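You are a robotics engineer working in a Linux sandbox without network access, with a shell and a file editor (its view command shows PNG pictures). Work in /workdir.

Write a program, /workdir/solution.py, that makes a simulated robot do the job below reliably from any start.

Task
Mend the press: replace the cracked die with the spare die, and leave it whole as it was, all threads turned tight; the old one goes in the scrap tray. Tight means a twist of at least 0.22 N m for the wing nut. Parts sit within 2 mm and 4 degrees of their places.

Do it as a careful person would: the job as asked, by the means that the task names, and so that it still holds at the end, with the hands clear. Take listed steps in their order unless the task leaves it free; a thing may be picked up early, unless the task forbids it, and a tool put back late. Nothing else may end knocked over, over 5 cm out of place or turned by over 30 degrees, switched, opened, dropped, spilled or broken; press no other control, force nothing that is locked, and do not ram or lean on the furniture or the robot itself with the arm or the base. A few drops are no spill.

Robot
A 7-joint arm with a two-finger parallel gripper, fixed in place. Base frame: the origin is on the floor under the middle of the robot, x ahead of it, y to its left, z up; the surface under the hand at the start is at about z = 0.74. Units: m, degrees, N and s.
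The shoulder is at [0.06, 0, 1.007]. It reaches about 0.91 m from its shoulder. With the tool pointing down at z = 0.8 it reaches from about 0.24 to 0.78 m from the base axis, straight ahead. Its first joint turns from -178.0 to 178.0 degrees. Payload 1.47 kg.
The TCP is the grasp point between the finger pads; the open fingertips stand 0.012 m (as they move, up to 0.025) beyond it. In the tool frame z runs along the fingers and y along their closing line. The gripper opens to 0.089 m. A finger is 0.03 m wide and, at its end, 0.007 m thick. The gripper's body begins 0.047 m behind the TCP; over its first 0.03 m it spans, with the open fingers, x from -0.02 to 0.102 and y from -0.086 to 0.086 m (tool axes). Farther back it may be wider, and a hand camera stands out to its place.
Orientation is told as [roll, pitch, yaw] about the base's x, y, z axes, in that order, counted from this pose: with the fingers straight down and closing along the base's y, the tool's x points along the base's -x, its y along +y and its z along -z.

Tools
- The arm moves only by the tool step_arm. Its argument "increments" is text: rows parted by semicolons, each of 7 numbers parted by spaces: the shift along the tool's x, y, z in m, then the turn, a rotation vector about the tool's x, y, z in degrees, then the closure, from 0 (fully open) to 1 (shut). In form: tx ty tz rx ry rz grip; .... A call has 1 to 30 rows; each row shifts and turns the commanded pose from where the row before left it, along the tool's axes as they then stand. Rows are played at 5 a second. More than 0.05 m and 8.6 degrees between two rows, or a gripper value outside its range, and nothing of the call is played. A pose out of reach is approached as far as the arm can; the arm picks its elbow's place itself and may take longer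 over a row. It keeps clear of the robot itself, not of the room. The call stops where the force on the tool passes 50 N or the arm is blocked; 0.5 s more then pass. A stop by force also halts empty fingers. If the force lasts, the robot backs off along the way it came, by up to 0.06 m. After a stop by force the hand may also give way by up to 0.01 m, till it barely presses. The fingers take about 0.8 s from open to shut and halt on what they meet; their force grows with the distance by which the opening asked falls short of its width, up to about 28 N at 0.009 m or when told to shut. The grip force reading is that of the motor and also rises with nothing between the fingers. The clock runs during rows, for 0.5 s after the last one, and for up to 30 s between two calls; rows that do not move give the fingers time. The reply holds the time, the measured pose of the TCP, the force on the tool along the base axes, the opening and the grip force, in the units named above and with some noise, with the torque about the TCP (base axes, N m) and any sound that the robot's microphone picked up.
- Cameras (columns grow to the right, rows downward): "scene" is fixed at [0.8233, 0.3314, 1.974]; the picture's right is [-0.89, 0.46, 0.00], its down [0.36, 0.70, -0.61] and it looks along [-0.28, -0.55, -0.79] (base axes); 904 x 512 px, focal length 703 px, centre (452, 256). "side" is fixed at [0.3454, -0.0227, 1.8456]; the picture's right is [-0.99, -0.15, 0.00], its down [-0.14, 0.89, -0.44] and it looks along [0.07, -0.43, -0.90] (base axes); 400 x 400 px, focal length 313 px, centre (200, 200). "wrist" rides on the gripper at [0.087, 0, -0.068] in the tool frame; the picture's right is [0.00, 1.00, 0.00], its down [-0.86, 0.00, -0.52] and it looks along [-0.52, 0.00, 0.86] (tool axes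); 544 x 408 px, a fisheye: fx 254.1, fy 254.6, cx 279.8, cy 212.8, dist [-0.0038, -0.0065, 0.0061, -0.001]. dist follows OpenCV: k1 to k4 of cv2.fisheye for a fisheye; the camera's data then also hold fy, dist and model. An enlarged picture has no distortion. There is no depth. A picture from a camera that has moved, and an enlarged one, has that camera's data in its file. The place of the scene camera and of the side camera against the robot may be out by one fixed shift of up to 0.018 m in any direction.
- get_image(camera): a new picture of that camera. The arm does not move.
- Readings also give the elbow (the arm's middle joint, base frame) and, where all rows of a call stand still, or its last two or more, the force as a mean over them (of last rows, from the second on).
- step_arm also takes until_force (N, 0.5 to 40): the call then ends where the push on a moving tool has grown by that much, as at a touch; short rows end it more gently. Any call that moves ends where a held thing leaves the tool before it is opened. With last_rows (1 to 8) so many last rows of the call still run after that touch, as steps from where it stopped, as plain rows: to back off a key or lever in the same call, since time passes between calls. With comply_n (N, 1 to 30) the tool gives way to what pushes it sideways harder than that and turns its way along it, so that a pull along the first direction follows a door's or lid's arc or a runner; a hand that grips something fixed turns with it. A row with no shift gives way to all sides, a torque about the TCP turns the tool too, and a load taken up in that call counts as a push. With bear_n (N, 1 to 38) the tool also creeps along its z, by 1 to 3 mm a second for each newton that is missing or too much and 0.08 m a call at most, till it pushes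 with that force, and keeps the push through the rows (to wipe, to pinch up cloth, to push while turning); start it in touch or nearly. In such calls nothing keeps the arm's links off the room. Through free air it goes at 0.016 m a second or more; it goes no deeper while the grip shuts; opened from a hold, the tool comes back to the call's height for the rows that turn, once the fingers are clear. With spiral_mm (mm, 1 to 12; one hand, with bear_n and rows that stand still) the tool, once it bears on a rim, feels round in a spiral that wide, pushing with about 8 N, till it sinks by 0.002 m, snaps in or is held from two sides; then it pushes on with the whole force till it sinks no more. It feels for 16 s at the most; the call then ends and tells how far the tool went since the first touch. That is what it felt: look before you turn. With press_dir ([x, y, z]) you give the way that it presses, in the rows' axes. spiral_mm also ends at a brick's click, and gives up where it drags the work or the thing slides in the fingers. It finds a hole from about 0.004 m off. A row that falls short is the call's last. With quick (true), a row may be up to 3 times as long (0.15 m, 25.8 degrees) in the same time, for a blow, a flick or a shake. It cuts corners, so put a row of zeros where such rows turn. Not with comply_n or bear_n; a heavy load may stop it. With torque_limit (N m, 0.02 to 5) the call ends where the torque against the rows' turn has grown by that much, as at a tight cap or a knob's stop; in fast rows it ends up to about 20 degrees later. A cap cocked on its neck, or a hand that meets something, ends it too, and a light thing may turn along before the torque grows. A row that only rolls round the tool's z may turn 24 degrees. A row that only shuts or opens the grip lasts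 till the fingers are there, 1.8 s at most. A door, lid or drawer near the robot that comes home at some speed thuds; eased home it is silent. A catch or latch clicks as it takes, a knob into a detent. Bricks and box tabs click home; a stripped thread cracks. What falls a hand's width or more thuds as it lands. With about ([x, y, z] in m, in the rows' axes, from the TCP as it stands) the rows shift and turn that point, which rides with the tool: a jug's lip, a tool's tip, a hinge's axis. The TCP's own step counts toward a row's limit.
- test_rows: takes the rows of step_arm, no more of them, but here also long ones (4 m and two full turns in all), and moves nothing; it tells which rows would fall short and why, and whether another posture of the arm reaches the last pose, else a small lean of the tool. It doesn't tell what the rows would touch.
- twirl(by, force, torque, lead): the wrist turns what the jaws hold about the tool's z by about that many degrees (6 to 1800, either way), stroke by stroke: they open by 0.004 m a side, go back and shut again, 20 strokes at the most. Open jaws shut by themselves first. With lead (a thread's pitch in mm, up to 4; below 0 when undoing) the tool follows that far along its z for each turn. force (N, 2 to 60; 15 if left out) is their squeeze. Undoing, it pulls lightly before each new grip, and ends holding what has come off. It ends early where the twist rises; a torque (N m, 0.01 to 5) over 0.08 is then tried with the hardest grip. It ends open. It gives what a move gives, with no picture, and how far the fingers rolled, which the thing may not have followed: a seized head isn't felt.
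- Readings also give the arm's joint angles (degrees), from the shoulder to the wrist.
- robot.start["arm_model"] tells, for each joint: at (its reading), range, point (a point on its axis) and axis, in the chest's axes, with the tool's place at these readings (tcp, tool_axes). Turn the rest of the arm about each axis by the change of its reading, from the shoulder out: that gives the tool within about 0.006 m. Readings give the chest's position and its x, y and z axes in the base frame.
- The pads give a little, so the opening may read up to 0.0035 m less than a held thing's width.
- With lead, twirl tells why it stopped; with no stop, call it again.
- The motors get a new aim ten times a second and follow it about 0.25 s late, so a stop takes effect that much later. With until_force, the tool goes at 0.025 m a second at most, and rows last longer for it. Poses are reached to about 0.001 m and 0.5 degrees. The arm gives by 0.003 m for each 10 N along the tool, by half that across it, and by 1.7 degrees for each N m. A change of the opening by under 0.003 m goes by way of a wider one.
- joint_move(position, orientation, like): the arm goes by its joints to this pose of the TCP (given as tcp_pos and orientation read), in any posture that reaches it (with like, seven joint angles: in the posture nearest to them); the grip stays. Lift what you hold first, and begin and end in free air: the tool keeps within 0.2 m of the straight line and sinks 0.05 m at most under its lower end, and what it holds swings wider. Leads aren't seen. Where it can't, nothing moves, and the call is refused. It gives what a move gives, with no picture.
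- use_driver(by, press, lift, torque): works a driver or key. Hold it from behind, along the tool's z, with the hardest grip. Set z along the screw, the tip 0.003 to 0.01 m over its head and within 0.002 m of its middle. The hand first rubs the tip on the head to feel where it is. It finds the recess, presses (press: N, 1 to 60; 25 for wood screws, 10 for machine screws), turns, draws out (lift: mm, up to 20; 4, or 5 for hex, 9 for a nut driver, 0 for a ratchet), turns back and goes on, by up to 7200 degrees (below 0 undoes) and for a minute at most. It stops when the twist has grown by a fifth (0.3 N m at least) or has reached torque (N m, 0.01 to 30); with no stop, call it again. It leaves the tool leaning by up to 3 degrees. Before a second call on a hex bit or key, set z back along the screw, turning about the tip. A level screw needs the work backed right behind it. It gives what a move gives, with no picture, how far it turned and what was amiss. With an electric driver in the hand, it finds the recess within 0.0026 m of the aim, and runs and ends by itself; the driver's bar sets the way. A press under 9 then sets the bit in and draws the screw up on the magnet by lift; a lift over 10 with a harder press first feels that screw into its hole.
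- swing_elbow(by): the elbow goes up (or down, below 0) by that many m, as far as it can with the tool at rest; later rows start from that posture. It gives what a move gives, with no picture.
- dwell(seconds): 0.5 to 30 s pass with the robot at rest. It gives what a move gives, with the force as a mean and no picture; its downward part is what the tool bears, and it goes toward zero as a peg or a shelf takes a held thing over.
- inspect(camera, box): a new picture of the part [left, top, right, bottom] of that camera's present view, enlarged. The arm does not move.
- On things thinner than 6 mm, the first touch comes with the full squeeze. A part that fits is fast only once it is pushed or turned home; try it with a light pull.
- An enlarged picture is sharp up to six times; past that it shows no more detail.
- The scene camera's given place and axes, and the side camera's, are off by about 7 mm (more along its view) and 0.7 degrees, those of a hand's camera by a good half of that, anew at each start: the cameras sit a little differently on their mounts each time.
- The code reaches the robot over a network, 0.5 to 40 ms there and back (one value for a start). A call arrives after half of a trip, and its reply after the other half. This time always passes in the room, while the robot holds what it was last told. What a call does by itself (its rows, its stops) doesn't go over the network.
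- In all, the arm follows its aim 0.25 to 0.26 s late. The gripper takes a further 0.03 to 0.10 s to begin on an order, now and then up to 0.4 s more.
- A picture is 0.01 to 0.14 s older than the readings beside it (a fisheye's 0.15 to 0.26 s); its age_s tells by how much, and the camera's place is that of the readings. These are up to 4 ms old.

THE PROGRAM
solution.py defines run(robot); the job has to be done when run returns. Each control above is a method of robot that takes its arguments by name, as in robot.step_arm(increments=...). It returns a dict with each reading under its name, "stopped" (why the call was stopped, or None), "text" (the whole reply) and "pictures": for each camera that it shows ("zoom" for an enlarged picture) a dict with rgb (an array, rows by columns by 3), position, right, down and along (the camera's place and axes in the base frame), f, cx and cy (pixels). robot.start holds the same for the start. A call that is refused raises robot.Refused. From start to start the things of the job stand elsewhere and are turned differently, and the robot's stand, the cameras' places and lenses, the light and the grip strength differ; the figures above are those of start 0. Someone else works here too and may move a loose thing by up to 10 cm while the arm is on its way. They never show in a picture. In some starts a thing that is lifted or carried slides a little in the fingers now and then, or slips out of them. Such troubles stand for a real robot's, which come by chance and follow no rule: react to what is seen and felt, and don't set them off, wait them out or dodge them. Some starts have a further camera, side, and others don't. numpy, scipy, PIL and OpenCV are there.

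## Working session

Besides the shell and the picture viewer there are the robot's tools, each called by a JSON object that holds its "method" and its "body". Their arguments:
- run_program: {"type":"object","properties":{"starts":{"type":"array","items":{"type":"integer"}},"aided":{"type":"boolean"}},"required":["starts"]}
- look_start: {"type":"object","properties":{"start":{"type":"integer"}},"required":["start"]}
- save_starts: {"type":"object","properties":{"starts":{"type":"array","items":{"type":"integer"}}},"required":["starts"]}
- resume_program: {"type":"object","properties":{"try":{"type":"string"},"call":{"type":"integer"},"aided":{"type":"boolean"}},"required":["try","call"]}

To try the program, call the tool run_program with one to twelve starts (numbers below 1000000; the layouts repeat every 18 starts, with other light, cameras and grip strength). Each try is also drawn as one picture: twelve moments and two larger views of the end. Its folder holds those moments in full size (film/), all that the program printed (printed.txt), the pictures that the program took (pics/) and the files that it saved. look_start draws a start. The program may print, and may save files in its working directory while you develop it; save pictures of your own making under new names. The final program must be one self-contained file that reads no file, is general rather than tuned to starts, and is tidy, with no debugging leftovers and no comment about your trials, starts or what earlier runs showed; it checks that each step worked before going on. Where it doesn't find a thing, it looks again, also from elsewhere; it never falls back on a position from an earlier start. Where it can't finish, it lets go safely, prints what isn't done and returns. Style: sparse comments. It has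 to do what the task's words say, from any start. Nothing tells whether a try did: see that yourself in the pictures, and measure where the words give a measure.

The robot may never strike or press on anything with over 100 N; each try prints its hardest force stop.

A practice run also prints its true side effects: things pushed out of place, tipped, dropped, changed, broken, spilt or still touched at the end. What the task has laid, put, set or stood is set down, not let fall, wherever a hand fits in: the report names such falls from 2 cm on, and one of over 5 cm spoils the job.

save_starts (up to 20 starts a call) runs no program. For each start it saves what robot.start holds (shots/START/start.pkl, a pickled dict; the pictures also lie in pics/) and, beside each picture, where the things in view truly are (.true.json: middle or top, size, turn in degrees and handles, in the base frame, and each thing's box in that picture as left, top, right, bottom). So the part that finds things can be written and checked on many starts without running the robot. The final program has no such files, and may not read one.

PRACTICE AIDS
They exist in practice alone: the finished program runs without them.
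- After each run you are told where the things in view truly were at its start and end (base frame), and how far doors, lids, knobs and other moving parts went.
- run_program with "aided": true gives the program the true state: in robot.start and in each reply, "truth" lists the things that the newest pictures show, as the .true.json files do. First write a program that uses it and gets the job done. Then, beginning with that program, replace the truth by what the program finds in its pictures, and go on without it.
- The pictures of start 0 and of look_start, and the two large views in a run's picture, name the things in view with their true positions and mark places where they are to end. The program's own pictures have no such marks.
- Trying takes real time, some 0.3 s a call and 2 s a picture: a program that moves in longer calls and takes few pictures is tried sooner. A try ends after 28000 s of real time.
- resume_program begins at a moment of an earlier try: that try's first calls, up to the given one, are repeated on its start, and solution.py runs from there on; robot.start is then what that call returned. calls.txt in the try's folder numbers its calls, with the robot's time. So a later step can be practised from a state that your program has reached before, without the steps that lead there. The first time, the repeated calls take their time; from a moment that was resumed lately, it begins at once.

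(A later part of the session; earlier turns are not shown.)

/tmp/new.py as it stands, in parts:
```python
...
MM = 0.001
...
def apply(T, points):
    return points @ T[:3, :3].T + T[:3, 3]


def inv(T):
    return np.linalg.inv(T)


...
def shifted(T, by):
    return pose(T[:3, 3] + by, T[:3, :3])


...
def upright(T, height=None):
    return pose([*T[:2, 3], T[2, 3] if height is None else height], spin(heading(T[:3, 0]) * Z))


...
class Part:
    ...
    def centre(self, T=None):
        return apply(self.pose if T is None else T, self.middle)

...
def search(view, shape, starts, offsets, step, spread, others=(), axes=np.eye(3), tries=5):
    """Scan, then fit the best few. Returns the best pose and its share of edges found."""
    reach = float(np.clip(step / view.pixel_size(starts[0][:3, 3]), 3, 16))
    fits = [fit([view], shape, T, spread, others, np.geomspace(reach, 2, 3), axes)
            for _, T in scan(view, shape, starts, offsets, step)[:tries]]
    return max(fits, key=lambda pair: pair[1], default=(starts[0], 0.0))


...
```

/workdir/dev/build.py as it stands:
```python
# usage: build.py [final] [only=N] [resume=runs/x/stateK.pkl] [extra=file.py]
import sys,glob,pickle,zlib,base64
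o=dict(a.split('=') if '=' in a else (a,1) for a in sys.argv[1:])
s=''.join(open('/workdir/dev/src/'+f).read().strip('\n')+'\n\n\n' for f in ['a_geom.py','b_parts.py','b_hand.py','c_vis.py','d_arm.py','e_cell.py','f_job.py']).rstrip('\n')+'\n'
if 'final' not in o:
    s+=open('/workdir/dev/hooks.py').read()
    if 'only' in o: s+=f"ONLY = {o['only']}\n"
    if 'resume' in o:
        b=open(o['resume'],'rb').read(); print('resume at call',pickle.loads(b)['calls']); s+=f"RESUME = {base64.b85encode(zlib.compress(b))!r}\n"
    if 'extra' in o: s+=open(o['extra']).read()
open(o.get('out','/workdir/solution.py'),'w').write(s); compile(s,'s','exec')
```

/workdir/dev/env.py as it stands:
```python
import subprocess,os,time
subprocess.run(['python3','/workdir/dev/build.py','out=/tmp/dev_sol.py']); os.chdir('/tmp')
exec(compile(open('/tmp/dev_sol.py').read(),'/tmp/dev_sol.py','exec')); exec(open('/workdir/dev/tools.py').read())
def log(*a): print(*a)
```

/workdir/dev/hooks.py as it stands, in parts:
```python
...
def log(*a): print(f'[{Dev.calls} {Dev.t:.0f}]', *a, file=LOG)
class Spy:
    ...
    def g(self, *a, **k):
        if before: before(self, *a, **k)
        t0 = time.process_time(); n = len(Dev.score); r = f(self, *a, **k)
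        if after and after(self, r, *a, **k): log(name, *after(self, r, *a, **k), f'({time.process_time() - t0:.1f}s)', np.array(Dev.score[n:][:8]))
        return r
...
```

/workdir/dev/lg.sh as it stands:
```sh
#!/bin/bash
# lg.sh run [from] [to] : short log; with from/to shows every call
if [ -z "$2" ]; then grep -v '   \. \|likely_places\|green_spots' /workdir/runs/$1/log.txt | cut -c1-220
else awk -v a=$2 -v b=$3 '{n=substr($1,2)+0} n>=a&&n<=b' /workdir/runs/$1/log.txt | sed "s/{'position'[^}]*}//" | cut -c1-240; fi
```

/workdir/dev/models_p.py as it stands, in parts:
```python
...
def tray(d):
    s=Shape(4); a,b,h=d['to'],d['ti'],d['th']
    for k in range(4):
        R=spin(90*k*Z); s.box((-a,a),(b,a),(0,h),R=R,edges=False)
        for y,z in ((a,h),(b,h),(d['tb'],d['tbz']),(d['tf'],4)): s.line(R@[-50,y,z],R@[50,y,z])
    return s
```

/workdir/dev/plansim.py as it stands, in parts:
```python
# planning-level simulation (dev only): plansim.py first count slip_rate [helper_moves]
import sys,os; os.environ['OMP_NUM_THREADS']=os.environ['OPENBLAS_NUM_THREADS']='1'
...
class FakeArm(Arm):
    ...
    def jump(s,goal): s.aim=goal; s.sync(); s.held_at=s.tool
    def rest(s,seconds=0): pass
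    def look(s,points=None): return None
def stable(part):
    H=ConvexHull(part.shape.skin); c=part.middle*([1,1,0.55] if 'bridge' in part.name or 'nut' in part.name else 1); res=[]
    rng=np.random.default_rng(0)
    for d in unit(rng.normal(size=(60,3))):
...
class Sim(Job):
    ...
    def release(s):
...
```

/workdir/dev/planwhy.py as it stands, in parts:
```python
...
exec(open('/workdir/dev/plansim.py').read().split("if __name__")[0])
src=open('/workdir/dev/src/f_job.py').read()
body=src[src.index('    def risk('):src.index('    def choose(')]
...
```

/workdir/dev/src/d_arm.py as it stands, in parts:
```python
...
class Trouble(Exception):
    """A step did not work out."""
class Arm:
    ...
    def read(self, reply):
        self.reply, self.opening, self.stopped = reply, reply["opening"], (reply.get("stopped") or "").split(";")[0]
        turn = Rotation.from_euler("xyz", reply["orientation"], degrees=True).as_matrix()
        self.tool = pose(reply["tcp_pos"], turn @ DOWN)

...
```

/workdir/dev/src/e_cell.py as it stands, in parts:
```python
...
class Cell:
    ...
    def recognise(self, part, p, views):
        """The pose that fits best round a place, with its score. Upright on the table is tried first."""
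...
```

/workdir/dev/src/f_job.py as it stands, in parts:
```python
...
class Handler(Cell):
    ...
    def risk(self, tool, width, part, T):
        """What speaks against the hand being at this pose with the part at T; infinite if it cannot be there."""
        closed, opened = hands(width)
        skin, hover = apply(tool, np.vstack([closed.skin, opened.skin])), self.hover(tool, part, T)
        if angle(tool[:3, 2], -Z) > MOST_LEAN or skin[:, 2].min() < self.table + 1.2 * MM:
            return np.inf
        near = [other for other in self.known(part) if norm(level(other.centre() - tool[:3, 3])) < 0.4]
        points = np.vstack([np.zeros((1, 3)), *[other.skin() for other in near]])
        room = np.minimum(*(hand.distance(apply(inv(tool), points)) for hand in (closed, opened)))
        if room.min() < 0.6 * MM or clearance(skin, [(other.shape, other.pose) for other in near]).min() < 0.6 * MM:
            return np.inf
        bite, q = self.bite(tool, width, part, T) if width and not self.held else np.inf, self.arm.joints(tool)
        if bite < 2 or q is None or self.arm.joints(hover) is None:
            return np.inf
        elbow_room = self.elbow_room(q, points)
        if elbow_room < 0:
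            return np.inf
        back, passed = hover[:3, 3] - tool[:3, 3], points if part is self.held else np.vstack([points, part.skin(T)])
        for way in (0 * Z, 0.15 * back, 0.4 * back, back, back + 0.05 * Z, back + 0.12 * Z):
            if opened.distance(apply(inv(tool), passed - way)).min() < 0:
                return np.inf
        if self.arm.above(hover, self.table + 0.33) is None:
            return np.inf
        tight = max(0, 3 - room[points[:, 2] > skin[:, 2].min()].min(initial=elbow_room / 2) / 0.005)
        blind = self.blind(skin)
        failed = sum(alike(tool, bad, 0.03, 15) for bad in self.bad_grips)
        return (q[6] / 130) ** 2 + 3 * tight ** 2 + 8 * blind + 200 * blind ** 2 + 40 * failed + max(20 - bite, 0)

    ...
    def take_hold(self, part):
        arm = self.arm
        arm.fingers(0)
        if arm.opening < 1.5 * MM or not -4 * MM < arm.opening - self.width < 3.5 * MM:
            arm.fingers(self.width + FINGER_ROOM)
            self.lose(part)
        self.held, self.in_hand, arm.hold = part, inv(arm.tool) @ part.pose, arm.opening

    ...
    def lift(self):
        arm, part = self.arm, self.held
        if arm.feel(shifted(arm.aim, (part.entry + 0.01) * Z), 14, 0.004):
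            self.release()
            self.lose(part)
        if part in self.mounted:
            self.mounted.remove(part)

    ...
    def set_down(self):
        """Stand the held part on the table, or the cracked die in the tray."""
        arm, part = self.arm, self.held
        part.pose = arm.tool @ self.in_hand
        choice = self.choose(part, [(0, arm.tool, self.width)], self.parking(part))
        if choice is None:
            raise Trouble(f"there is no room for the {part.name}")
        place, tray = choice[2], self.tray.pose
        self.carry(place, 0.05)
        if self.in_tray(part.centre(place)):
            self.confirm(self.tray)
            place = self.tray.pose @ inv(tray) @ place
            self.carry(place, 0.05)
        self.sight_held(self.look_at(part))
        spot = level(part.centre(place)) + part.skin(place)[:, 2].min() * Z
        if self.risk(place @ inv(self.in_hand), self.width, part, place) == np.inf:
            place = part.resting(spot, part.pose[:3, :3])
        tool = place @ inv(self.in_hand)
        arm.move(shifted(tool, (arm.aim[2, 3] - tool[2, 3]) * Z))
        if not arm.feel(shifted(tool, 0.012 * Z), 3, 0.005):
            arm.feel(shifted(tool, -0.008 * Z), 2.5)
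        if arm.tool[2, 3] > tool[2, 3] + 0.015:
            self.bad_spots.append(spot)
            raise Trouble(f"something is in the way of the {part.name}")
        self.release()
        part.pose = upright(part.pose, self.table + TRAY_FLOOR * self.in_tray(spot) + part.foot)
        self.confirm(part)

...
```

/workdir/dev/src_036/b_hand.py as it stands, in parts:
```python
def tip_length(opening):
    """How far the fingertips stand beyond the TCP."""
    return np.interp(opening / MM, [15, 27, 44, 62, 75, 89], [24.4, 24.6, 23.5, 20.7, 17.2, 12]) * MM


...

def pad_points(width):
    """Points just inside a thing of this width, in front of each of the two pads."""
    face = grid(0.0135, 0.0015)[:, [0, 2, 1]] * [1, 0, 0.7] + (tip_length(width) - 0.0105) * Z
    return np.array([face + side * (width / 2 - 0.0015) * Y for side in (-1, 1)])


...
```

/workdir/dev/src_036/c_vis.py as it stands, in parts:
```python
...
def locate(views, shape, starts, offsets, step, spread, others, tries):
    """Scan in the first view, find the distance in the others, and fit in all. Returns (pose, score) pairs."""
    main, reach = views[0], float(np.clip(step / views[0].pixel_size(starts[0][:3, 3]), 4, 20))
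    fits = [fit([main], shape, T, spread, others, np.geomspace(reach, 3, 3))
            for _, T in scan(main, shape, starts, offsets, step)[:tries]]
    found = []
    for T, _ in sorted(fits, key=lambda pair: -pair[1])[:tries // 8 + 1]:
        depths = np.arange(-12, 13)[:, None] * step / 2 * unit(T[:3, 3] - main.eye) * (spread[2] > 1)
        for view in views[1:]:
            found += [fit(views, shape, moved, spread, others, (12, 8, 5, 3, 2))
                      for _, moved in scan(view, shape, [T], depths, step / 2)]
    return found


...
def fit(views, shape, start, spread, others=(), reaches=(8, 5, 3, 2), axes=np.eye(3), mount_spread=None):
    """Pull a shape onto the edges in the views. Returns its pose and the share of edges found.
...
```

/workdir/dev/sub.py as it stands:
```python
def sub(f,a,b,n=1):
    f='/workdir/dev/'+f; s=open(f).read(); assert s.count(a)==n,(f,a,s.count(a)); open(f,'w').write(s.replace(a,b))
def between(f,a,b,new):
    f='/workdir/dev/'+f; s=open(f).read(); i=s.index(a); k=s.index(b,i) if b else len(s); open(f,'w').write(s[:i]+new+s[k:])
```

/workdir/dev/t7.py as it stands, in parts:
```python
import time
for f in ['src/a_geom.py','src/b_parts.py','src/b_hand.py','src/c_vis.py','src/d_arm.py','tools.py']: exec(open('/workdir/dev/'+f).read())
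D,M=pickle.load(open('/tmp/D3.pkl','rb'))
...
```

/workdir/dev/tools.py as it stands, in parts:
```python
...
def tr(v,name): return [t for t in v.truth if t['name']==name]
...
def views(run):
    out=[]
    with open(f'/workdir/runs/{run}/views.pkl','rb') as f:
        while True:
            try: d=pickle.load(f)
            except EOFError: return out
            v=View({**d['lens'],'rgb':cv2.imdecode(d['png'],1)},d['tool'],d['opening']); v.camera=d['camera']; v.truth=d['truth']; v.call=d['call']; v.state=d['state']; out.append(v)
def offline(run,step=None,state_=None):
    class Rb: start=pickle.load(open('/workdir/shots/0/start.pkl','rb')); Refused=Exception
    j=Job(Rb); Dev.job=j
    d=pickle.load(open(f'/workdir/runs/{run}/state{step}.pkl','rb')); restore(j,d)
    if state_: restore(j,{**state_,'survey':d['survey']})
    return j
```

View /tmp/m1.png

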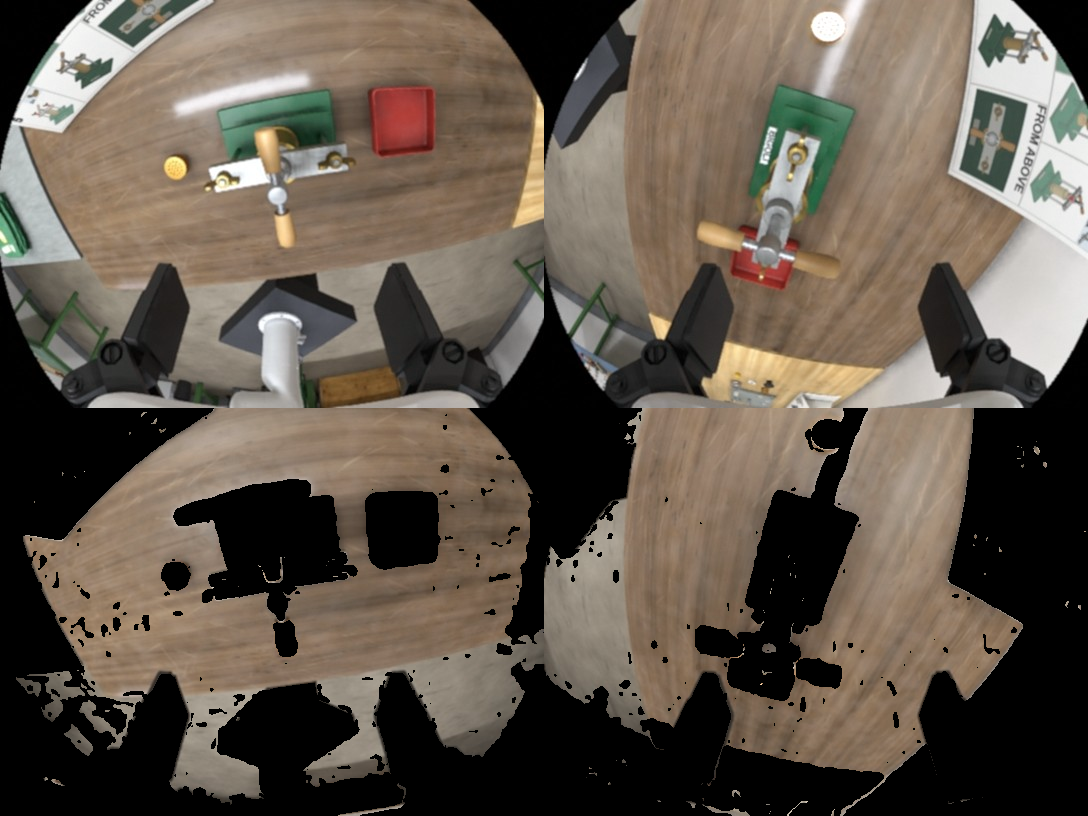

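```bash
cd /workdir; python3 - <<'EOF'
exec(open('/workdir/dev/sub.py').read())
between('src/f_job.py','''        if not arm.feel(shifted(tool, 0.012 * Z), 3, 0.005):''','''        self.release()
        part.pose = upright(part.pose, self.table + TRAY''','''        touched = arm.feel(shifted(tool, 0.012 * Z), 3, 0.005) or arm.feel(shifted(tool, -0.014 * Z), 2.5)
        if not touched or arm.tool[2, 3] > tool[2, 3] + 0.015:
            self.bad_spots.append(spot)
            raise Trouble(f"the {part.name} cannot stand there")
''')
sub('plansim.py','''    def rest(s,seconds=0): pass
''','''    def rest(s,seconds=0): pass
    def feel(s,goal,force,step=0.002):
        if force!=2.5: return Arm.feel(s,goal,force,step)
        Arm.feel(s,shifted(goal,0.014*Z),force,step); return True
''')
EOF
cat > dev/x_res.py <<'EOF'
_restore = restore
def restore(j, d):
    _restore(j, d); j.arm.aim = j.arm.held_at = j.arm.tool; j.arm.closure = 1.0
    part = j.parts[LOST]; j.mounted = [p for p in j.mounted if p is not part]; j.missing[part] = np.array(WHERE)
LIMIT = 3000
EOF
grep ===== runs/037_start262/log.txt | sed -n 7,10p; (cat dev/x_res.py; echo "LOST, WHERE = 3, [0.36, -0.6, 0.9]") > /tmp/x.py; python3 dev/build.py resume=runs/037_start262/state7.pkl extra=/tmp/x.py
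```

```text
[216 363] ===== 6 clear_away barrel
[235 389] ===== 7 clear_away cracked die
[262 426] ===== 8 put_on spare die
[292 471] ===== 9 put_on barrel
resume at call 235
```

{"method": "resume_program", "body": {"try": "036_start262", "call": 269, "aided": true}}

```text
start 262: the program ran to its end; ended at 1407 s after 620 calls; force stops 0; side effects: scrap tray was pushed out of place; picture: runs/038_start262/film.png
truly, at the start (base frame, m): spare die middle [0.663, -0.32, 0.751], turned 6.0 degrees; brass barrel middle [0.474, -0.481, 0.862], turned -135.0 degrees; press bridge middle [0.474, -0.481, 0.936], turned -135.0 degrees; wing nut middle [0.516, -0.439, 0.929], turned -135.0 degrees; wing nut middle [0.431, -0.523, 0.929], turned -135.0 degrees; scrap tray top [0.315, -0.633, 0.744], turned -135.0 degrees; press stand middle [0.474, -0.481, 0.836], turned -135.0 degrees
truly, at the end (base frame, m): spare die middle [0.473, -0.48, 0.815], turned 166.0 degrees; brass barrel middle [0.473, -0.48, 0.862], turned -135.0 degrees; press bridge middle [0.473, -0.48, 0.936], turned -135.0 degrees; wing nut middle [0.515, -0.437, 0.929], turned 5.0 degrees; wing nut middle [0.431, -0.522, 0.929], turned -176.0 degrees; cracked die middle [0.241, -0.492, 0.755], turned -90.0 degrees; scrap tray top [0.241, -0.492, 0.744], turned -136.0 degrees; press stand middle [0.473, -0.48, 0.836], turned -135.0 degrees; scrap tray middle [0.241, -0.492, 0.755], turned -136.0 degrees
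end [] 5 855 1406.5
```

```bash
cd /workdir; dev/lg.sh 038_start262 | sed -n 1,62p | cut -c1-200
```

```text
[235 0] ===== 7 find cracked die
[253 482] recognise cracked die [ 356. -584.  752.] 0.72 tilt 116 (7.9s) [0.22 0.24 0.22 0.22 0.22 0.22 0.23 0.22]
[254 482] find cracked die [ 342.41 -592.22  767.43] yaw 75.2 tilt 116.1 | err [ 0.41 -0.22 -0.57] yaw -23.8 truetilt 117 (8.8s) [0.22 0.24 0.22 0.22 0.22 0.22 0.23 0.22]
[254 482] ===== 8 clear_away cracked die
[254 482] choose cracked die (150, 'lean', 39, 'w', 0.022, 'tcp', array([28.39, -8.07,  3.  ]), array([ 340.52, -594.14,  768.75]), 75, 116) (0.3s) []
[258 496] sight cracked die True [ 342.51 -592.38  768.42] yaw 75.2 tilt 116.5 | err [ 0.51 -0.38  0.42] yaw -23.8 truetilt 117 (0.1s) [0.7]
[262 502] settle [-0.1   0.52 -0.7 ] [-0.2   0.2  -0.07] (0.0s) []
[263 507] take_hold cracked die 0.0254 (0.0s) []
[264 509]       SLID cracked die [ 1.05 -1.7  -2.14] [0.341, -0.591, 0.787] 115
[264 509] choose cracked die (150, 'lean', 39, 'w', 0.022, 'tcp', array([27.73, -8.61,  3.06]), array([ 232.33, -481.96,  759.47]), -117, 32) (0.7s) []
[265 513]       SLID cracked die [ 0.84 -1.08 -2.48] [0.407, -0.725, 0.994] 115
[266 515]       SLID cracked die [ 0.84 -1.84 -2.19] [0.231, -0.482, 1.0] 31
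[267 518]       SLID cracked die [-0.13  0.49 -5.18] [0.23, -0.484, 0.815] 32
[268 518] sight_held cracked die True [ 229.48 -484.4   815.05] yaw -115.2 tilt 31.6 | err [-0.52 -0.4   0.05] yaw 25.8 truetilt 32 inhand [-0.7  -2.82 23.31] [ 0.75 57.29 -0.58] (0.1s) [0.18 0.69]
[274 524] sight cracked die False [ 233.1  -481.86  751.  ] yaw -115.1 tilt 0.0 | err [13.1   9.14 -4.  ] yaw -22.1 truetilt 0 (0.4s) [0.07 0.37 0.37 0.34 0.37 0.37]
[278 532] sight cracked die True [ 218.97 -491.47  751.  ] yaw -92.7 tilt 0.0 | err [-1.03 -0.47 -4.  ] yaw 0.3 truetilt 0 (0.3s) [0.1  0.85 0.86 0.5  0.5  0.73]
[278 532] ===== 9 clear_away cracked die
[278 532] choose cracked die (-70, 'lean', 0, 'w', 0.046, 'tcp', array([-0.  , -0.  , 21.19]), array([ 218.97, -491.47,  748.  ]), -93, 0) (0.6s) []
[282 539] sight cracked die False [ 218.97 -491.47  751.  ] yaw -92.7 tilt 0.0 | err [-1.03 -0.47 -4.  ] yaw 0.3 truetilt 0 (0.4s) [0.15 0.39 0.39 0.39 0.39 0.39]
[286 544] sight cracked die True [ 219.03 -491.29  751.  ] yaw -92.6 tilt 0.0 | err [-0.97 -0.29 -4.  ] yaw 0.4 truetilt 0 (0.1s) [0.85]
[289 550] TROUBLE clear_away the cracked die is not where it should be < clear_away grip lose
[291 554] ===== 10 find cracked die
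[310 583] recognise cracked die [ 219.03 -491.29  752.  ] 0.85 tilt 0 (9.2s) [0.86 0.86 0.74 0.74 0.86 0.86 0.52 0.52]
[311 583] find cracked die [ 219.9  -491.55  751.  ] yaw -92.6 tilt 0.0 | err [-0.1   0.45 -4.  ] yaw 0.4 truetilt 0 (10.0s) [0.86 0.86 0.74 0.74 0.86 0.86 0.52 0.52]
[311 583] ===== 11 clear_away cracked die
[311 583] choose cracked die (-85, 'lean', 0, 'w', 0.046, 'tcp', array([ 0.  ,  0.  , 21.19]), array([ 219.9 , -491.55,  748.  ]), -93, 0) (0.6s) []
[315 598] sight cracked die False [ 219.9  -491.55  751.  ] yaw -92.6 tilt 0.0 | err [-0.1   0.45 -4.  ] yaw 0.4 truetilt 0 (0.5s) [0.43 0.43 0.43 0.43 0.43 0.43]
[319 604] sight cracked die True [ 219.32 -491.31  751.  ] yaw -92.5 tilt 0.0 | err [-0.68  0.69 -4.  ] yaw 0.5 truetilt 0 (0.1s) [0.85]
[322 611] settle [-0.33  0.61 -0.29] [ 0.21 -0.08 -0.02] (0.0s) []
[323 612] take_hold cracked die 0.0452 (0.0s) []
[324 614]       SLID cracked die [ 0.04 -0.33 -3.9 ] [0.219, -0.491, 0.773] 0
[324 614] choose cracked die (-85, 'lean', 0, 'w', 0.046, 'tcp', array([-0.51, -0.07, 21.2 ]), array([ 312.74, -635.26,  752.  ]), -90, 0) (0.6s) []
[325 616]       SLID cracked die [-0.21 -0.15 -3.9 ] [0.219, -0.491, 0.773] 0
[326 618]       SLID cracked die [ 0.11  0.19 -4.5 ] [0.314, -0.636, 0.811] 0
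[327 620]       SLID cracked die [ 0.48 -0.19 -4.  ] [0.314, -0.636, 0.809] 0
[328 620] sight scrap tray False [ 312.74 -635.26  754.5 ] yaw -44.9 tilt 0.0 | err [  71.74 -143.26   -0.5 ] yaw 1.1 truetilt 0 (0.4s) [0.08 0.07 0.08 0.05 0.06 0.04]
[329 622]       SLID cracked die [-0.04  0.14 -4.2 ] [0.307, -0.622, 0.983] 0
[330 624]       SLID cracked die [-0.34 -0.27 -3.8 ] [0.316, -0.587, 1.025] 0
[331 625]       SLID cracked die [-0.33 -0.47 -4.3 ] [0.316, -0.587, 1.026] 0
[332 625] sight scrap tray False [ 312.74 -635.26  754.5 ] yaw -44.9 tilt 0.0 | err [  71.74 -143.26   -0.5 ] yaw 1.1 truetilt 0 (0.4s) [0.03 0.04 0.04 0.04 0.05 0.04]
[335 630] sight scrap tray False [ 312.74 -635.26  754.5 ] yaw -44.9 tilt 0.0 | err [  71.74 -143.26   -0.5 ] yaw 1.1 truetilt 0 (0.4s) [0.05 0.12 0.08 0.08 0.09 0.08]
[335 630] TROUBLE clear_away the scrap tray is not where it should be < clear_away set_down confirm lose
[336 631] ===== 12 clear_away cracked die
[336 631] choose cracked die (-138, 'lean', 0, 'w', 0.046, 'tcp', array([-0.51, -0.07, 21.2 ]), array([ 263.47, -530.86,  748.  ]), -90, 0) (0.1s) []
[340 638] sight_held cracked die True [ 263.79 -530.48  803.46] yaw -90.9 tilt 0.1 | err [-0.21  0.52  0.46] yaw 0.1 truetilt 0 inhand [ 0.66 -0.01 19.64] [ -0.03   0.02 -57.3 ] (0.1s) [0.26 0.81]
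[342 640] TROUBLE clear_away the cracked die cannot stand there < clear_away set_down
[344 644] ===== 13 clear_away cracked die
[344 644] choose cracked die (-82, 'lean', 0, 'w', 0.046, 'tcp', array([-0.65, -0.1 , 19.64]), array([ 273.47, -340.86,  748.  ]), -60, 0) (0.2s) []
[348 650] sight_held cracked die True [ 273.8  -340.45  799.46] yaw -59.9 tilt 0.1 | err [-0.2  -0.45  0.46] yaw 0.1 truetilt 0 inhand [ 0.64 -0.01 19.64] [ -0.03   0.02 -57.3 ] (0.1s) [0.84 0.85]
[354 657] sight cracked die True [ 274.04 -340.97  751.  ] yaw -60.0 tilt 0.0 | err [ 0.04  0.03 -0.  ] yaw 0.0 truetilt 0 (0.1s) [0.85]
[354 657] ===== 14 find scrap tray
[373 686] recognise scrap tray [ 256.74 -515.26  752.  ] 0.7 tilt 0 (1.5s) [0.72 0.72 0.72 0.72 0.72 0.42 0.38 0.22]
[374 686] find scrap tray [ 241.28 -491.5   754.5 ] yaw -46.2 tilt 0.0 | err [ 0.28  0.5  -0.5 ] yaw -0.2 truetilt 0 (1.9s) [0.72 0.72 0.72 0.72 0.72 0.42 0.38 0.22]
[374 686] ===== 15 clear_away cracked die
[374 686] choose cracked die (-60, 'lean', 0, 'w', 0.046, 'tcp', array([ 0.  ,  0.  , 21.19]), array([ 274.04, -340.97,  748.  ]), -60, 0) (0.7s) []
[378 694] sight cracked die True [ 274.04 -340.36  751.  ] yaw -59.9 tilt 0.0 | err [ 0.04  0.64 -0.  ] yaw 0.1 truetilt 0 (0.1s) [0.81]
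[380 697] settle [ 0.26  0.56 -0.29] [-0.05  0.09 -0.19] (0.0s) []
[381 698] take_hold cracked die 0.046 (0.0s) []
[382 700] choose cracked die (-60, 'lean', 0, 'w', 0.046, 'tcp', array([-0.11,  0.  , 21.1 ]), array([ 241.28, -491.5 ,  752.  ]), -90, 0) (0.2s) []
[386 705] sight scrap tray True [ 241.58 -491.95  754.5 ] yaw -46.1 tilt 0.0 | err [ 0.58  0.05 -0.5 ] yaw -0.1 truetilt 0 (0.1s) [0.71]
[388 706] sight_held cracked die True [ 241.56 -492.05  804.8 ] yaw -89.9 tilt 0.3 | err [-0.44 -0.05 -0.2 ] yaw 0.1 truetilt 0 inhand [ 0.09 -0.07 21.1 ] [  0.    0.  -57.3] (0.1s) [0.8  0.82]
[394 713] sight cracked die True [ 240.   -492.12  755.  ] yaw -89.9 tilt 0.0 | err [-1.   -0.12  0.  ] yaw 0.1 truetilt 0 (0.1s) [0.77]
```

```bash
cd /workdir; grep -h "find scrap tray \[" runs/03[57]*/log.txt | sed -E 's/.*err (\[[^]]*\]).*/\1/' | tr '\n' ' '; echo; python3 - <<'EOF'
import re,glob,collections,numpy as np
D=collections.defaultdict(list)
for f in glob.glob('/workdir/runs/0[23][0-9]*/log.txt'):
    if int(f.split('/')[-2][:3])<26: continue
    w=None
    for l in open(f):
        if (g:=re.search(r"choose .*'w', ([\d.]+)",l)): w=float(g.group(1))
        if (g:=re.search(r'take_hold (.*?) (0\.\d+)',l)) and w: D[g.group(1)[-6:],round(w*1000,1)].append(float(g.group(2))*1000-w*1000)
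        if w and w<0.005 and (g:=re.search(r'\. step_ 2 .* op (0\.00\d+)',l)): D['wing',4].append(float(g.group(1))*1000-4)
for k,v in sorted(D.items()): v=np.sort(v); print(k,len(v),v[:2].round(1),np.median(v).round(1),v[-4:].round(1))
EOF
```

```text
[ 0.16  0.34 -0.3 ] [ 0.54  0.5  -0.6 ] [-1.89 -1.9  -0.5 ] [ 0.69 -0.13 -0.6 ] [-0.24 -0.1  -0.5 ] [-0.21 -0.07 -0.6 ] [-1.79 -1.23 -0.6 ] [ 0.27 -0.49 -0.7 ] [-2.83 -1.87 -0.5 ] [-0.04 -0.17 -0.7 ] [-1.66 -1.37 -0.6 ] [ 0.24 -0.52 -0.6 ] [-2.26 -2.26 -0.5 ] [ 0.56 -0.44 -0.5 ] 
('barrel', 48.0) 1 [1.5] 1.5 [1.5]
('barrel', 51.0) 69 [-2.9 -2.6] -1.4 [-1.2 -1.1 -1.1 -0.9]
('bridge', 18.0) 90 [-0.4 -0.4] -0.0 [0.2 0.2 0.3 0.3]
('bridge', 30.0) 2 [0.1 0.1] 0.1 [0.1 0.1]
('bridge', 40.6) 2 [-0.6  0.1] -0.2 [-0.6  0.1]
('ed die', 22.0) 1 [3.4] 3.4 [3.4]
('ed die', 46.0) 43 [-1.1 -1. ] -0.2 [0.1 0.1 0.2 0.2]
('ng nut', 21.6) 1 [-3.2] -3.2 [-3.2]
('ng nut', 38.5) 36 [-0.3  0.1] 0.5 [0.8 0.9 0.9 1. ]
('re die', 46.0) 53 [-1.  -0.9] -0.2 [0.2 0.2 0.3 0.3]
('wing', 4) 2945 [-3.9 -3.9] 0.0 [0.6 0.7 0.7 0.7]
```

```bash
cd /workdir; python3 - <<'EOF'
exec(open('/workdir/dev/sub.py').read())
sub('src/f_job.py','-4 * MM < arm.opening - self.width < 3.5 * MM','-4 * MM < arm.opening - self.width < 2.2 * MM')
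sub('src/f_job.py','''        bite, q = self.bite''','''        between = np.abs(apply(inv(tool), points) - (tip_length(width) - 0.025) * Z) < [0.016, width / 2 + 0.002, 0.0255]
        if part not in self.mounted and between.all(1).any():
            return np.inf
        bite, q = self.bite''')
sub('src/f_job.py','''        between = np.abs(apply(inv(tool), points) - (tip_length(width) - 0.025) * Z) < [0.016, width / 2 + 0.002, 0.0255]
        if part not in self.mounted and between.all(1).any():
''','''        if part not in self.mounted and between_pads(apply(inv(tool), points), width).any():
''')
sub('src/b_hand.py','''def pad_points(width):''','''def between_pads(points, width):
    return np.all(np.abs(points - (tip_length(width) - 0.025) * Z) < [0.016, width / 2 + 0.002, 0.0255], -1)


def pad_points(width):''')
EOF
cat dev/tools.py | head -40; grep -n "scrap tray" runs/037_start262/log.txt | cut -c1-230 | head
```

```text
import pickle, json, glob, os
from PIL import Image, ImageDraw
NOMR=np.array([[0,1,0],[-0.8556,0,-0.5178],[-0.5178,0,0.8556]]).T
NOM=pose([0.0866,0,-0.0674],NOMR)
def ortho(R):
    u,_,v=np.linalg.svd(R); return u@v
NOM[:3,:3]=ortho(NOMR)
def load(f,mount=None):
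    d=pickle.load(open(f,'rb')); pic=d['pic']; l=d['last']
    C=ortho(np.array([pic[k] for k in ('right','down','along')]).T)
    tool=pose(l['tcp_pos'],C@NOM[:3,:3].T)
    v=View(pic,tool,l['opening']); v.given=v.camera; v.camera=tool@(NOM if mount is None else mount); v.truth=d['truth']; v.name=f
    return v
def tr(v,name): return [t for t in v.truth if t['name']==name]
def overlay(v,items,k=2,others=(),reach=None,crop=None):
    im=Image.fromarray(v.rgb).resize((v.rgb.shape[1]*k,v.rgb.shape[0]*k),Image.BICUBIC); dr=ImageDraw.Draw(im)
    for shape,T in items:
        P,t=v.edges(shape,T,others)
        if not len(P): continue
        px,n=v.trace(P,t,T); off,cl=v.match(px,n,2)
        for p,o,c in zip((px+0.5)*k-0.5,off,cl):
            col=(0,255,255) if c>0.3 and abs(o)<1 else (255,0,255) if c>0.3 else (0,0,255)
            dr.ellipse([p[0]-1,p[1]-1,p[0]+1,p[1]+1],fill=col)
    return im.crop([c*k for c in crop]) if crop else im
def sheet(ims,cols,out='/tmp/m.png',w=None):
    if w: ims=[i.resize((w,int(i.height*w/i.width)),Image.LANCZOS) for i in ims]
    W=max(i.width for i in ims);H=max(i.height for i in ims)
    M=Image.new('RGB',(W*cols,H*((len(ims)+cols-1)//cols)))
    for i,im in enumerate(ims): M.paste(im,(W*(i%cols),H*(i//cols)))
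    M.save(out)
np.set_printoptions(precision=2,suppress=True,linewidth=160)
def views(run):
    out=[]
    with open(f'/workdir/runs/{run}/views.pkl','rb') as f:
        while True:
            try: d=pickle.load(f)
            except EOFError: return out
            v=View({**d['lens'],'rgb':cv2.imdecode(d['png'],1)},d['tool'],d['opening']); v.camera=d['camera']; v.truth=d['truth']; v.call=d['call']; v.state=d['state']; out.append(v)
def offline(run,step=None,state_=None):
    class Rb: start=pickle.load(open('/workdir/shots/0/start.pkl','rb')); Refused=Exception
18:[20 27] ===== 1 find scrap tray
19:[20 27] likely_places scrap tray 3 [[0.317, -0.633, 0.752], [0.217, -0.669, 0.752], [0.317, -0.741, 0.752]] (0.2s) []
27:[30 40] recognise scrap tray [ 317.47 -632.86  752.  ] 0.58 tilt 0 (1.5s) [0.7  0.7  0.7  0.7  0.7  0.45 0.4  0.28]
28:[31 40] find scrap tray [ 312.74 -635.26  754.5 ] yaw -44.9 tilt 0.0 | err [-2.26 -2.26 -0.5 ] yaw 0.1 truetilt 0 (1.7s) [0.7  0.7  0.7  0.7  0.7  0.45 0.4  0.28]
276:[248 409] sight scrap tray False [ 312.74 -635.26  754.5 ] yaw -44.9 tilt 0.0 | err [-2.26 -2.26 -0.5 ] yaw 0.1 truetilt 0 (0.3s) [0.39 0.44 0.31 0.37 0.26 0.26]
280:[252 414] sight scrap tray True [ 314.62 -633.11  754.5 ] yaw -44.9 tilt 0.0 | err [-0.38 -0.11 -0.5 ] yaw 0.1 truetilt 0 (0.3s) [0.61 0.71 0.48 0.46 0.44 0.4 ]
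```

```bash
cd /workdir; python3 - <<'EOF'
exec(open('/workdir/dev/sub.py').read())
sub('src/c_vis.py','''        depths = np.arange(-12, 13)''','''        found.append(fit(views, shape, T, spread, others, (4, 3, 2)))
        depths = np.arange(-12, 13)''')
EOF
sed -n 40,60p dev/tools.py; cat > /tmp/t.py <<'EOF'
exec(open('/workdir/dev/env.py').read())
import re
for run in sorted(os.listdir('/workdir/runs')):
    if run[:3] not in ('035','037'): continue
    L=open(f'/workdir/runs/{run}/log.txt').read(); g=re.search(r'\[(\d+) \d+\] recognise scrap tray \[(.*?)\] (\S+)',L); c=int(g.group(1)); p=np.array(g.group(2).split(),float)/1000
    V=[v for v in views(run) if v.call<=c][-3:]; j=offline(run,1)
    T,s=j.recognise(j.tray,p,V); t=tr(V[0],'scrap tray'); t=[x for x in t if 'centre' in x][0]
    print(run,g.group(3),re.search(r'find scrap tray \[.*?err (\[.*?\])',L).group(1),'->',round(s,2),(j.tray.centre(T)-t['centre'])*1000)
EOF
python3 /tmp/t.py
```

```text
    class Rb: start=pickle.load(open('/workdir/shots/0/start.pkl','rb')); Refused=Exception
    j=Job(Rb); Dev.job=j
    d=pickle.load(open(f'/workdir/runs/{run}/state{step}.pkl','rb')); restore(j,d)
    if state_: restore(j,{**state_,'survey':d['survey']})
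    return j
recognise scrap tray [ 282.17 -530.71  752.2 ] 0.68 tilt 0 (1.6s) [0.73 0.73 0.73 0.73 0.73 0.37 0.37 0.29]
035_start250 0.68 [ 0.16  0.34 -0.3 ] -> 0.68 [ 0.16  0.34 -0.3 ]
recognise scrap tray [ 176.32 -699.24  751.9 ] 0.65 tilt 0 (1.6s) [0.67 0.67 0.67 0.67 0.67 0.35 0.39 0.24]
035_start251 0.65 [ 0.54  0.5  -0.6 ] -> 0.65 [ 0.54  0.5  -0.6 ]
recognise scrap tray [ 176.  -632.8  752. ] 0.68 tilt 0 (1.6s) [0.71 0.71 0.71 0.71 0.71 0.44 0.48 0.3 ]
035_start252 0.56 [-1.89 -1.9  -0.5 ] -> 0.68 [-0.06 -0.03 -0.5 ]
recognise scrap tray [ 282.3  -668.13  751.9 ] 0.63 tilt 0 (1.4s) [0.62 0.44 0.58 0.43 0.41 0.39 0.4  0.3 ]
035_start253 0.63 [ 0.69 -0.13 -0.6 ] -> 0.63 [ 0.69 -0.13 -0.6 ]
recognise scrap tray [ 246.83 -561.93  752.  ] 0.69 tilt 0 (1.3s) [0.72 0.72 0.72 0.72 0.72 0.4  0.39 0.29]
035_start254 0.69 [-0.24 -0.1  -0.5 ] -> 0.69 [-0.24 -0.1  -0.5 ]
recognise scrap tray [ 317.74 -632.86  751.9 ] 0.67 tilt 0 (1.2s) [0.69 0.69 0.69 0.69 0.69 0.43 0.54 0.29]
035_start255 0.67 [-0.21 -0.07 -0.6 ] -> 0.67 [-0.21 -0.07 -0.6 ]
recognise scrap tray [ 211.1  -597.18  751.9 ] 0.67 tilt 0 (1.3s) [0.72 0.72 0.72 0.72 0.72 0.43 0.43 0.29]
035_start256 0.57 [-1.79 -1.23 -0.6 ] -> 0.67 [-0.07  0.52 -0.6 ]
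recognise scrap tray [ 318.14 -566.54  751.8 ] 0.65 tilt 0 (1.4s) [0.7  0.7  0.7  0.7  0.7  0.4  0.42 0.33]
035_start257 0.65 [ 0.27 -0.49 -0.7 ] -> 0.65 [ 0.27 -0.49 -0.7 ]
recognise scrap tray [ 211.43 -597.6   752.  ] 0.69 tilt 0 (1.4s) [0.72 0.72 0.72 0.72 0.72 0.44 0.46 0.29]
035_start258 0.57 [-2.83 -1.87 -0.5 ] -> 0.69 [-0.84  0.13 -0.5 ]
recognise scrap tray [ 520.8  -163.03  751.8 ] 0.67 tilt 0 (1.5s) [0.7  0.7  0.7  0.7  0.7  0.41 0.41 0.32]
035_start259 0.67 [-0.04 -0.17 -0.7 ] -> 0.67 [-0.04 -0.17 -0.7 ]
recognise scrap tray [ 176.26 -632.43  751.9 ] 0.65 tilt 0 (1.5s) [0.69 0.69 0.69 0.69 0.69 0.42 0.42 0.28]
035_start260 0.55 [-1.66 -1.37 -0.6 ] -> 0.65 [ 0.46  0.75 -0.6 ]
recognise scrap tray [ 247.1  -562.14  751.9 ] 0.67 tilt 0 (1.2s) [0.7  0.7  0.7  0.7  0.7  0.39 0.43 0.31]
035_start261 0.67 [ 0.24 -0.52 -0.6 ] -> 0.67 [ 0.24 -0.52 -0.6 ]
recognise scrap tray [ 317.47 -632.86  752.  ] 0.67 tilt 0 (1.3s) [0.7  0.7  0.7  0.7  0.7  0.46 0.4  0.28]
037_start262 0.58 [-2.26 -2.26 -0.5 ] -> 0.67 [-0.18 -0.18 -0.5 ]
recognise scrap tray [ 282.25 -668.3   752.  ] 0.66 tilt 0 (1.3s) [0.7  0.7  0.7  0.7  0.7  0.7  0.46 0.29]
037_start263 0.66 [ 0.56 -0.44 -0.5 ] -> 0.66 [ 0.56 -0.43 -0.5 ]
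```

```bash
cd /workdir; (cat dev/x_res.py; echo "LOST, WHERE = 3, [0.36, -0.6, 0.9]") > /tmp/x.py; python3 dev/build.py resume=runs/037_start262/state7.pkl extra=/tmp/x.py
```

```text
resume at call 235
```

{"method": "resume_program", "body": {"try": "036_start262", "call": 269, "aided": true}}

```text
start 262: the program ran to its end; ended at 1152 s after 462 calls; force stops 0; side effects: none; picture: runs/039_start262/film.png
truly, at the start (base frame, m): spare die middle [0.663, -0.32, 0.751], turned 6.0 degrees; brass barrel middle [0.474, -0.481, 0.862], turned -135.0 degrees; press bridge middle [0.474, -0.481, 0.936], turned -135.0 degrees; wing nut middle [0.516, -0.439, 0.929], turned -135.0 degrees; wing nut middle [0.431, -0.523, 0.929], turned -135.0 degrees; scrap tray top [0.315, -0.633, 0.744], turned -135.0 degrees; press stand middle [0.474, -0.481, 0.836], turned -135.0 degrees
truly, at the end (base frame, m): spare die middle [0.472, -0.48, 0.815], turned -75.0 degrees; brass barrel middle [0.473, -0.48, 0.862], turned -135.0 degrees; press bridge middle [0.473, -0.48, 0.936], turned -135.0 degrees; wing nut middle [0.515, -0.438, 0.929], turned -3.0 degrees; wing nut middle [0.431, -0.522, 0.929], turned -172.0 degrees; cracked die middle [0.306, -0.668, 0.755], turned 88.0 degrees; scrap tray top [0.315, -0.631, 0.744], turned -135.0 degrees; press stand middle [0.473, -0.48, 0.836], turned -135.0 degrees; scrap tray middle [0.315, -0.631, 0.755], turned -135.0 degrees
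end [] 3 697 1152.0
```

```bash
cd /workdir; dev/lg.sh 039_start262 | sed -n '1,/put_on spare/p' | grep -v SLID | cut -c1-190; (cat dev/x_res.py; echo "LOST, WHERE = 4, [0.2, -0.55, 0.95]") > /tmp/x.py; grep ===== runs/037_start263/log.txt | sed -n 7,8p;  python3 dev/build.py resume=runs/037_start263/state6.pkl extra=/tmp/x.py
```

```text
[235 0] ===== 7 find cracked die
[253 482] recognise cracked die [ 356. -580.  752.] 0.72 tilt 116 (8.0s) [0.23 0.23 0.21 0.23 0.22 0.22 0.21 0.23]
[254 482] find cracked die [ 342.47 -592.24  767.43] yaw 76.7 tilt 116.0 | err [ 0.47 -0.24 -0.57] yaw -22.3 truetilt 117 (8.9s) [0.23 0.23 0.21 0.23 0.22 0.22 0.21 0.23]
[254 482] ===== 8 clear_away cracked die
[254 482] choose cracked die (163, 'lean', 55, 'w', 0.022, 'tcp', array([35.65, -0.62,  3.  ]), array([ 340.58, -594.16,  768.75]), 77, 116) (0.3s) []
[258 497] sight cracked die True [ 341.66 -591.72  767.66] yaw 76.6 tilt 116.4 | err [-0.34  0.28 -0.34] yaw -22.4 truetilt 117 (0.0s) [0.8]
[260 500] settle [-0.11 -0.61  0.02] [ 0.03 -0.12  0.03] (0.0s) []
[261 502] take_hold cracked die 0.0224 (0.0s) []
[262 503] choose cracked die (164, 'lean', 55, 'w', 0.022, 'tcp', array([36.79,  0.63,  2.99]), array([ 232.03, -481.52,  759.22]), -115, 32) (0.5s) []
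[263 506] TROUBLE clear_away stopped in row 8: the held thing left the tool < clear_away set_down carry travel move play
[265 510] ===== 9 find cracked die
[284 541] recognise cracked die [ 310.69 -663.22  752.  ] 0.86 tilt 180 (9.6s) [0.59 0.59 0.43 0.41 0.43 0.43 0.39 0.43]
[285 541] find cracked die [ 306.03 -668.04  753.31] yaw 87.9 tilt 179.6 | err [ 0.03 -0.04 -1.69] yaw -0.1 truetilt 180 (10.3s) [0.59 0.59 0.43 0.41 0.43 0.43 0.39 0.43]
[285 541] ===== 10 clear_away cracked die
[285 541] choose cracked die None (0.8s) []
[285 541] TROUBLE clear_away the cracked die is not where it should be < clear_away grip lose
[286 553] ===== 11 find cracked die
[304 582] recognise cracked die [ 310.03 -672.04  752.  ] 0.84 tilt 180 (8.7s) [0.71 0.71 0.57 0.57 0.71 0.29 0.71 0.57]
[305 582] find cracked die [ 306.02 -667.9   754.15] yaw 87.9 tilt 179.7 | err [ 0.02  0.1  -0.85] yaw -0.1 truetilt 180 (9.5s) [0.71 0.71 0.57 0.57 0.71 0.29 0.71 0.57]
[305 582] ===== 12 make_room cracked die
[305 582] choose cracked die None (1.1s) []
[305 582] ===== 13 put_on spare die
[210 353] ===== 6 clear_away barrel
[231 383] ===== 7 clear_away cracked die
resume at call 210
```

{"method": "resume_program", "body": {"try": "036_start263", "call": 273, "aided": true}}

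```text
start 263: the program ran to its end; ended at 1153 s after 458 calls; force stops 0; side effects: none; picture: runs/040_start263/film.png
truly, at the start (base frame, m): spare die middle [0.534, -0.37, 0.751], turned 57.0 degrees; brass barrel middle [0.438, -0.516, 0.862], turned -135.0 degrees; press bridge middle [0.438, -0.516, 0.936], turned -135.0 degrees; wing nut middle [0.481, -0.474, 0.929], turned -135.0 degrees; wing nut middle [0.396, -0.559, 0.929], turned -135.0 degrees; scrap tray top [0.279, -0.668, 0.744], turned -135.0 degrees
truly, at the end (base frame, m): spare die middle [0.437, -0.515, 0.815], turned 45.0 degrees; brass barrel middle [0.437, -0.515, 0.862], turned 55.0 degrees; press bridge middle [0.437, -0.515, 0.936], turned 45.0 degrees; wing nut middle [0.48, -0.472, 0.929], turned -177.0 degrees; wing nut middle [0.395, -0.557, 0.929], turned -172.0 degrees; cracked die middle [0.28, -0.669, 0.755], turned -90.0 degrees; scrap tray top [0.279, -0.668, 0.744], turned -135.0 degrees; press stand middle [0.437, -0.515, 0.836], turned -135.0 degrees; scrap tray middle [0.279, -0.668, 0.755], turned -135.0 degrees
end [] 1 668 1153.1
```

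```bash
cd /workdir; dev/lg.sh 040_start263 | sed -n '1,/put_on spare/p' | grep -v SLID | cut -c1-170; grep -c likely runs/040_start263/log.txt; dev/lg.sh 040_start263 | grep "TROUBLE\|choose bridge" | cut -c1-200
```

```text
[210 0] ===== 6 find barrel
[228 507] recognise barrel [ 348. -414.  812.] 0.2 tilt 121 (5.9s) [0.22 0.26 0.21 0.27 0.17 0.18 0.18 0.24]
[237 527] recognise barrel [  36. -714.  776.] 0.61 tilt 91 (6.1s) [0.2  0.13 0.11 0.11 0.57 0.58 0.29 0.3 ]
[238 527] find barrel [   2.75 -750.32  766.37] yaw -40.4 tilt 91.3 | err [-0.25  0.68  0.37] yaw 0.6 truetilt 91 (12.9s) [0.22 0.26 0.21 0.27 0.17 0.18 0.18 0.24]
[238 527] ===== 7 clear_away barrel
[238 527] choose barrel (49, 'lean', 40, 'w', 0.051000000000000004, 'tcp', array([ 0.96, -3.3 , 86.76]), array([ -25.96, -783.65,  767.35]), -40, 91) (0.0s) []
[242 541] sight barrel True [   3.47 -750.03  765.41] yaw -40.3 tilt 91.3 | err [ 0.47  0.97 -0.59] yaw 0.7 truetilt 91 (0.1s) [0.82]
[244 546] settle [ 0.22  0.15 -0.66] [-0.17  0.04 -0.26] (0.0s) []
[245 547] take_hold barrel 0.0496 (0.0s) []
[246 549] choose barrel (49, 'lean', 40, 'w', 0.051000000000000004, 'tcp', array([ 0.84, -2.86, 87.02]), array([ 188.25, -516.3 ,  740.  ]), 90, 0) (0.2s) []
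[251 559] sight_held barrel True [ 189.28 -515.85  833.29] yaw 89.8 tilt 0.3 | err [0.28 0.15 0.29] yaw -11.2 truetilt 0 inhand [-66.5    0.39  57.09] [ 44.31  -0.34 -36.
[257 567] sight barrel True [ 189.06 -516.38  784.  ] yaw 89.8 tilt 0.0 | err [ 0.06 -0.38  0.  ] yaw -10.2 truetilt 0 (0.0s) [0.88]
[257 567] ===== 8 clear_away cracked die
[257 567] choose cracked die (-90, 'lean', 0, 'w', 0.046, 'tcp', array([ 0.  ,  0.  , 26.39]), array([ 438.25, -516.3 ,  812.  ]), 45, 0) (0.6s) []
[262 575] sight cracked die True [ 438.04 -514.77  815.  ] yaw 44.9 tilt 0.0 | err [0.04 1.23 0.  ] yaw -0.1 truetilt 0 (0.1s) [0.64]
[265 579] settle [-0.04  0.27 -0.29] [-0.2   0.1  -0.21] (0.0s) []
[266 581] take_hold cracked die 0.0449 (0.0s) []
[267 582] choose cracked die (-90, 'lean', 0, 'w', 0.046, 'tcp', array([ 0.28,  0.24, 25.9 ]), array([ 279.56, -668.44,  752.  ]), 90, 0) (0.7s) []
[271 589] sight scrap tray False [ 279.56 -668.44  754.5 ] yaw 44.9 tilt 0.0 | err [ 0.56 -0.44 -0.5 ] yaw -0.1 truetilt 0 (0.3s) [0.49 0.49 0.3  0.32 0.26 0.26]
[275 594] sight scrap tray True [ 279.06 -668.47  754.5 ] yaw 44.9 tilt 0.0 | err [ 0.06 -0.47 -0.5 ] yaw -0.1 truetilt 0 (0.0s) [0.74]
[279 598] sight_held cracked die True [ 279.15 -669.47  798.07] yaw 90.0 tilt 0.3 | err [0.15 0.53 0.07] yaw 0.0 truetilt 0 inhand [ 0.79 -0.06 32.33] [ -0.12  -0.08 -57.
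[285 606] sight cracked die True [ 279.08 -667.62  755.  ] yaw 90.1 tilt 0.0 | err [-0.92  1.38  0.  ] yaw 0.1 truetilt 0 (0.4s) [0.6  0.6  0.6  0.6  0.59 0.6 ]
[285 606] ===== 9 put_on spare die
2
[323 668] choose bridge (-120, 'lean', 0, 'w', 0.018000000000000002, 'tcp', array([-0.  , -0.  , 85.45]), array([ 437.87, -515.34,  906.  ]), 45, 0) (0.1s) []
[335 685] TROUBLE put_on the bridge is not where it should be < put_on grip confirm lose
[356 718] choose bridge (180, 'lean', 0, 'w', 0.018000000000000002, 'tcp', array([-0.  ,  0.  , 85.45]), array([ 437.87, -515.34,  906.  ]), 45, 0) (0.1s) []
```

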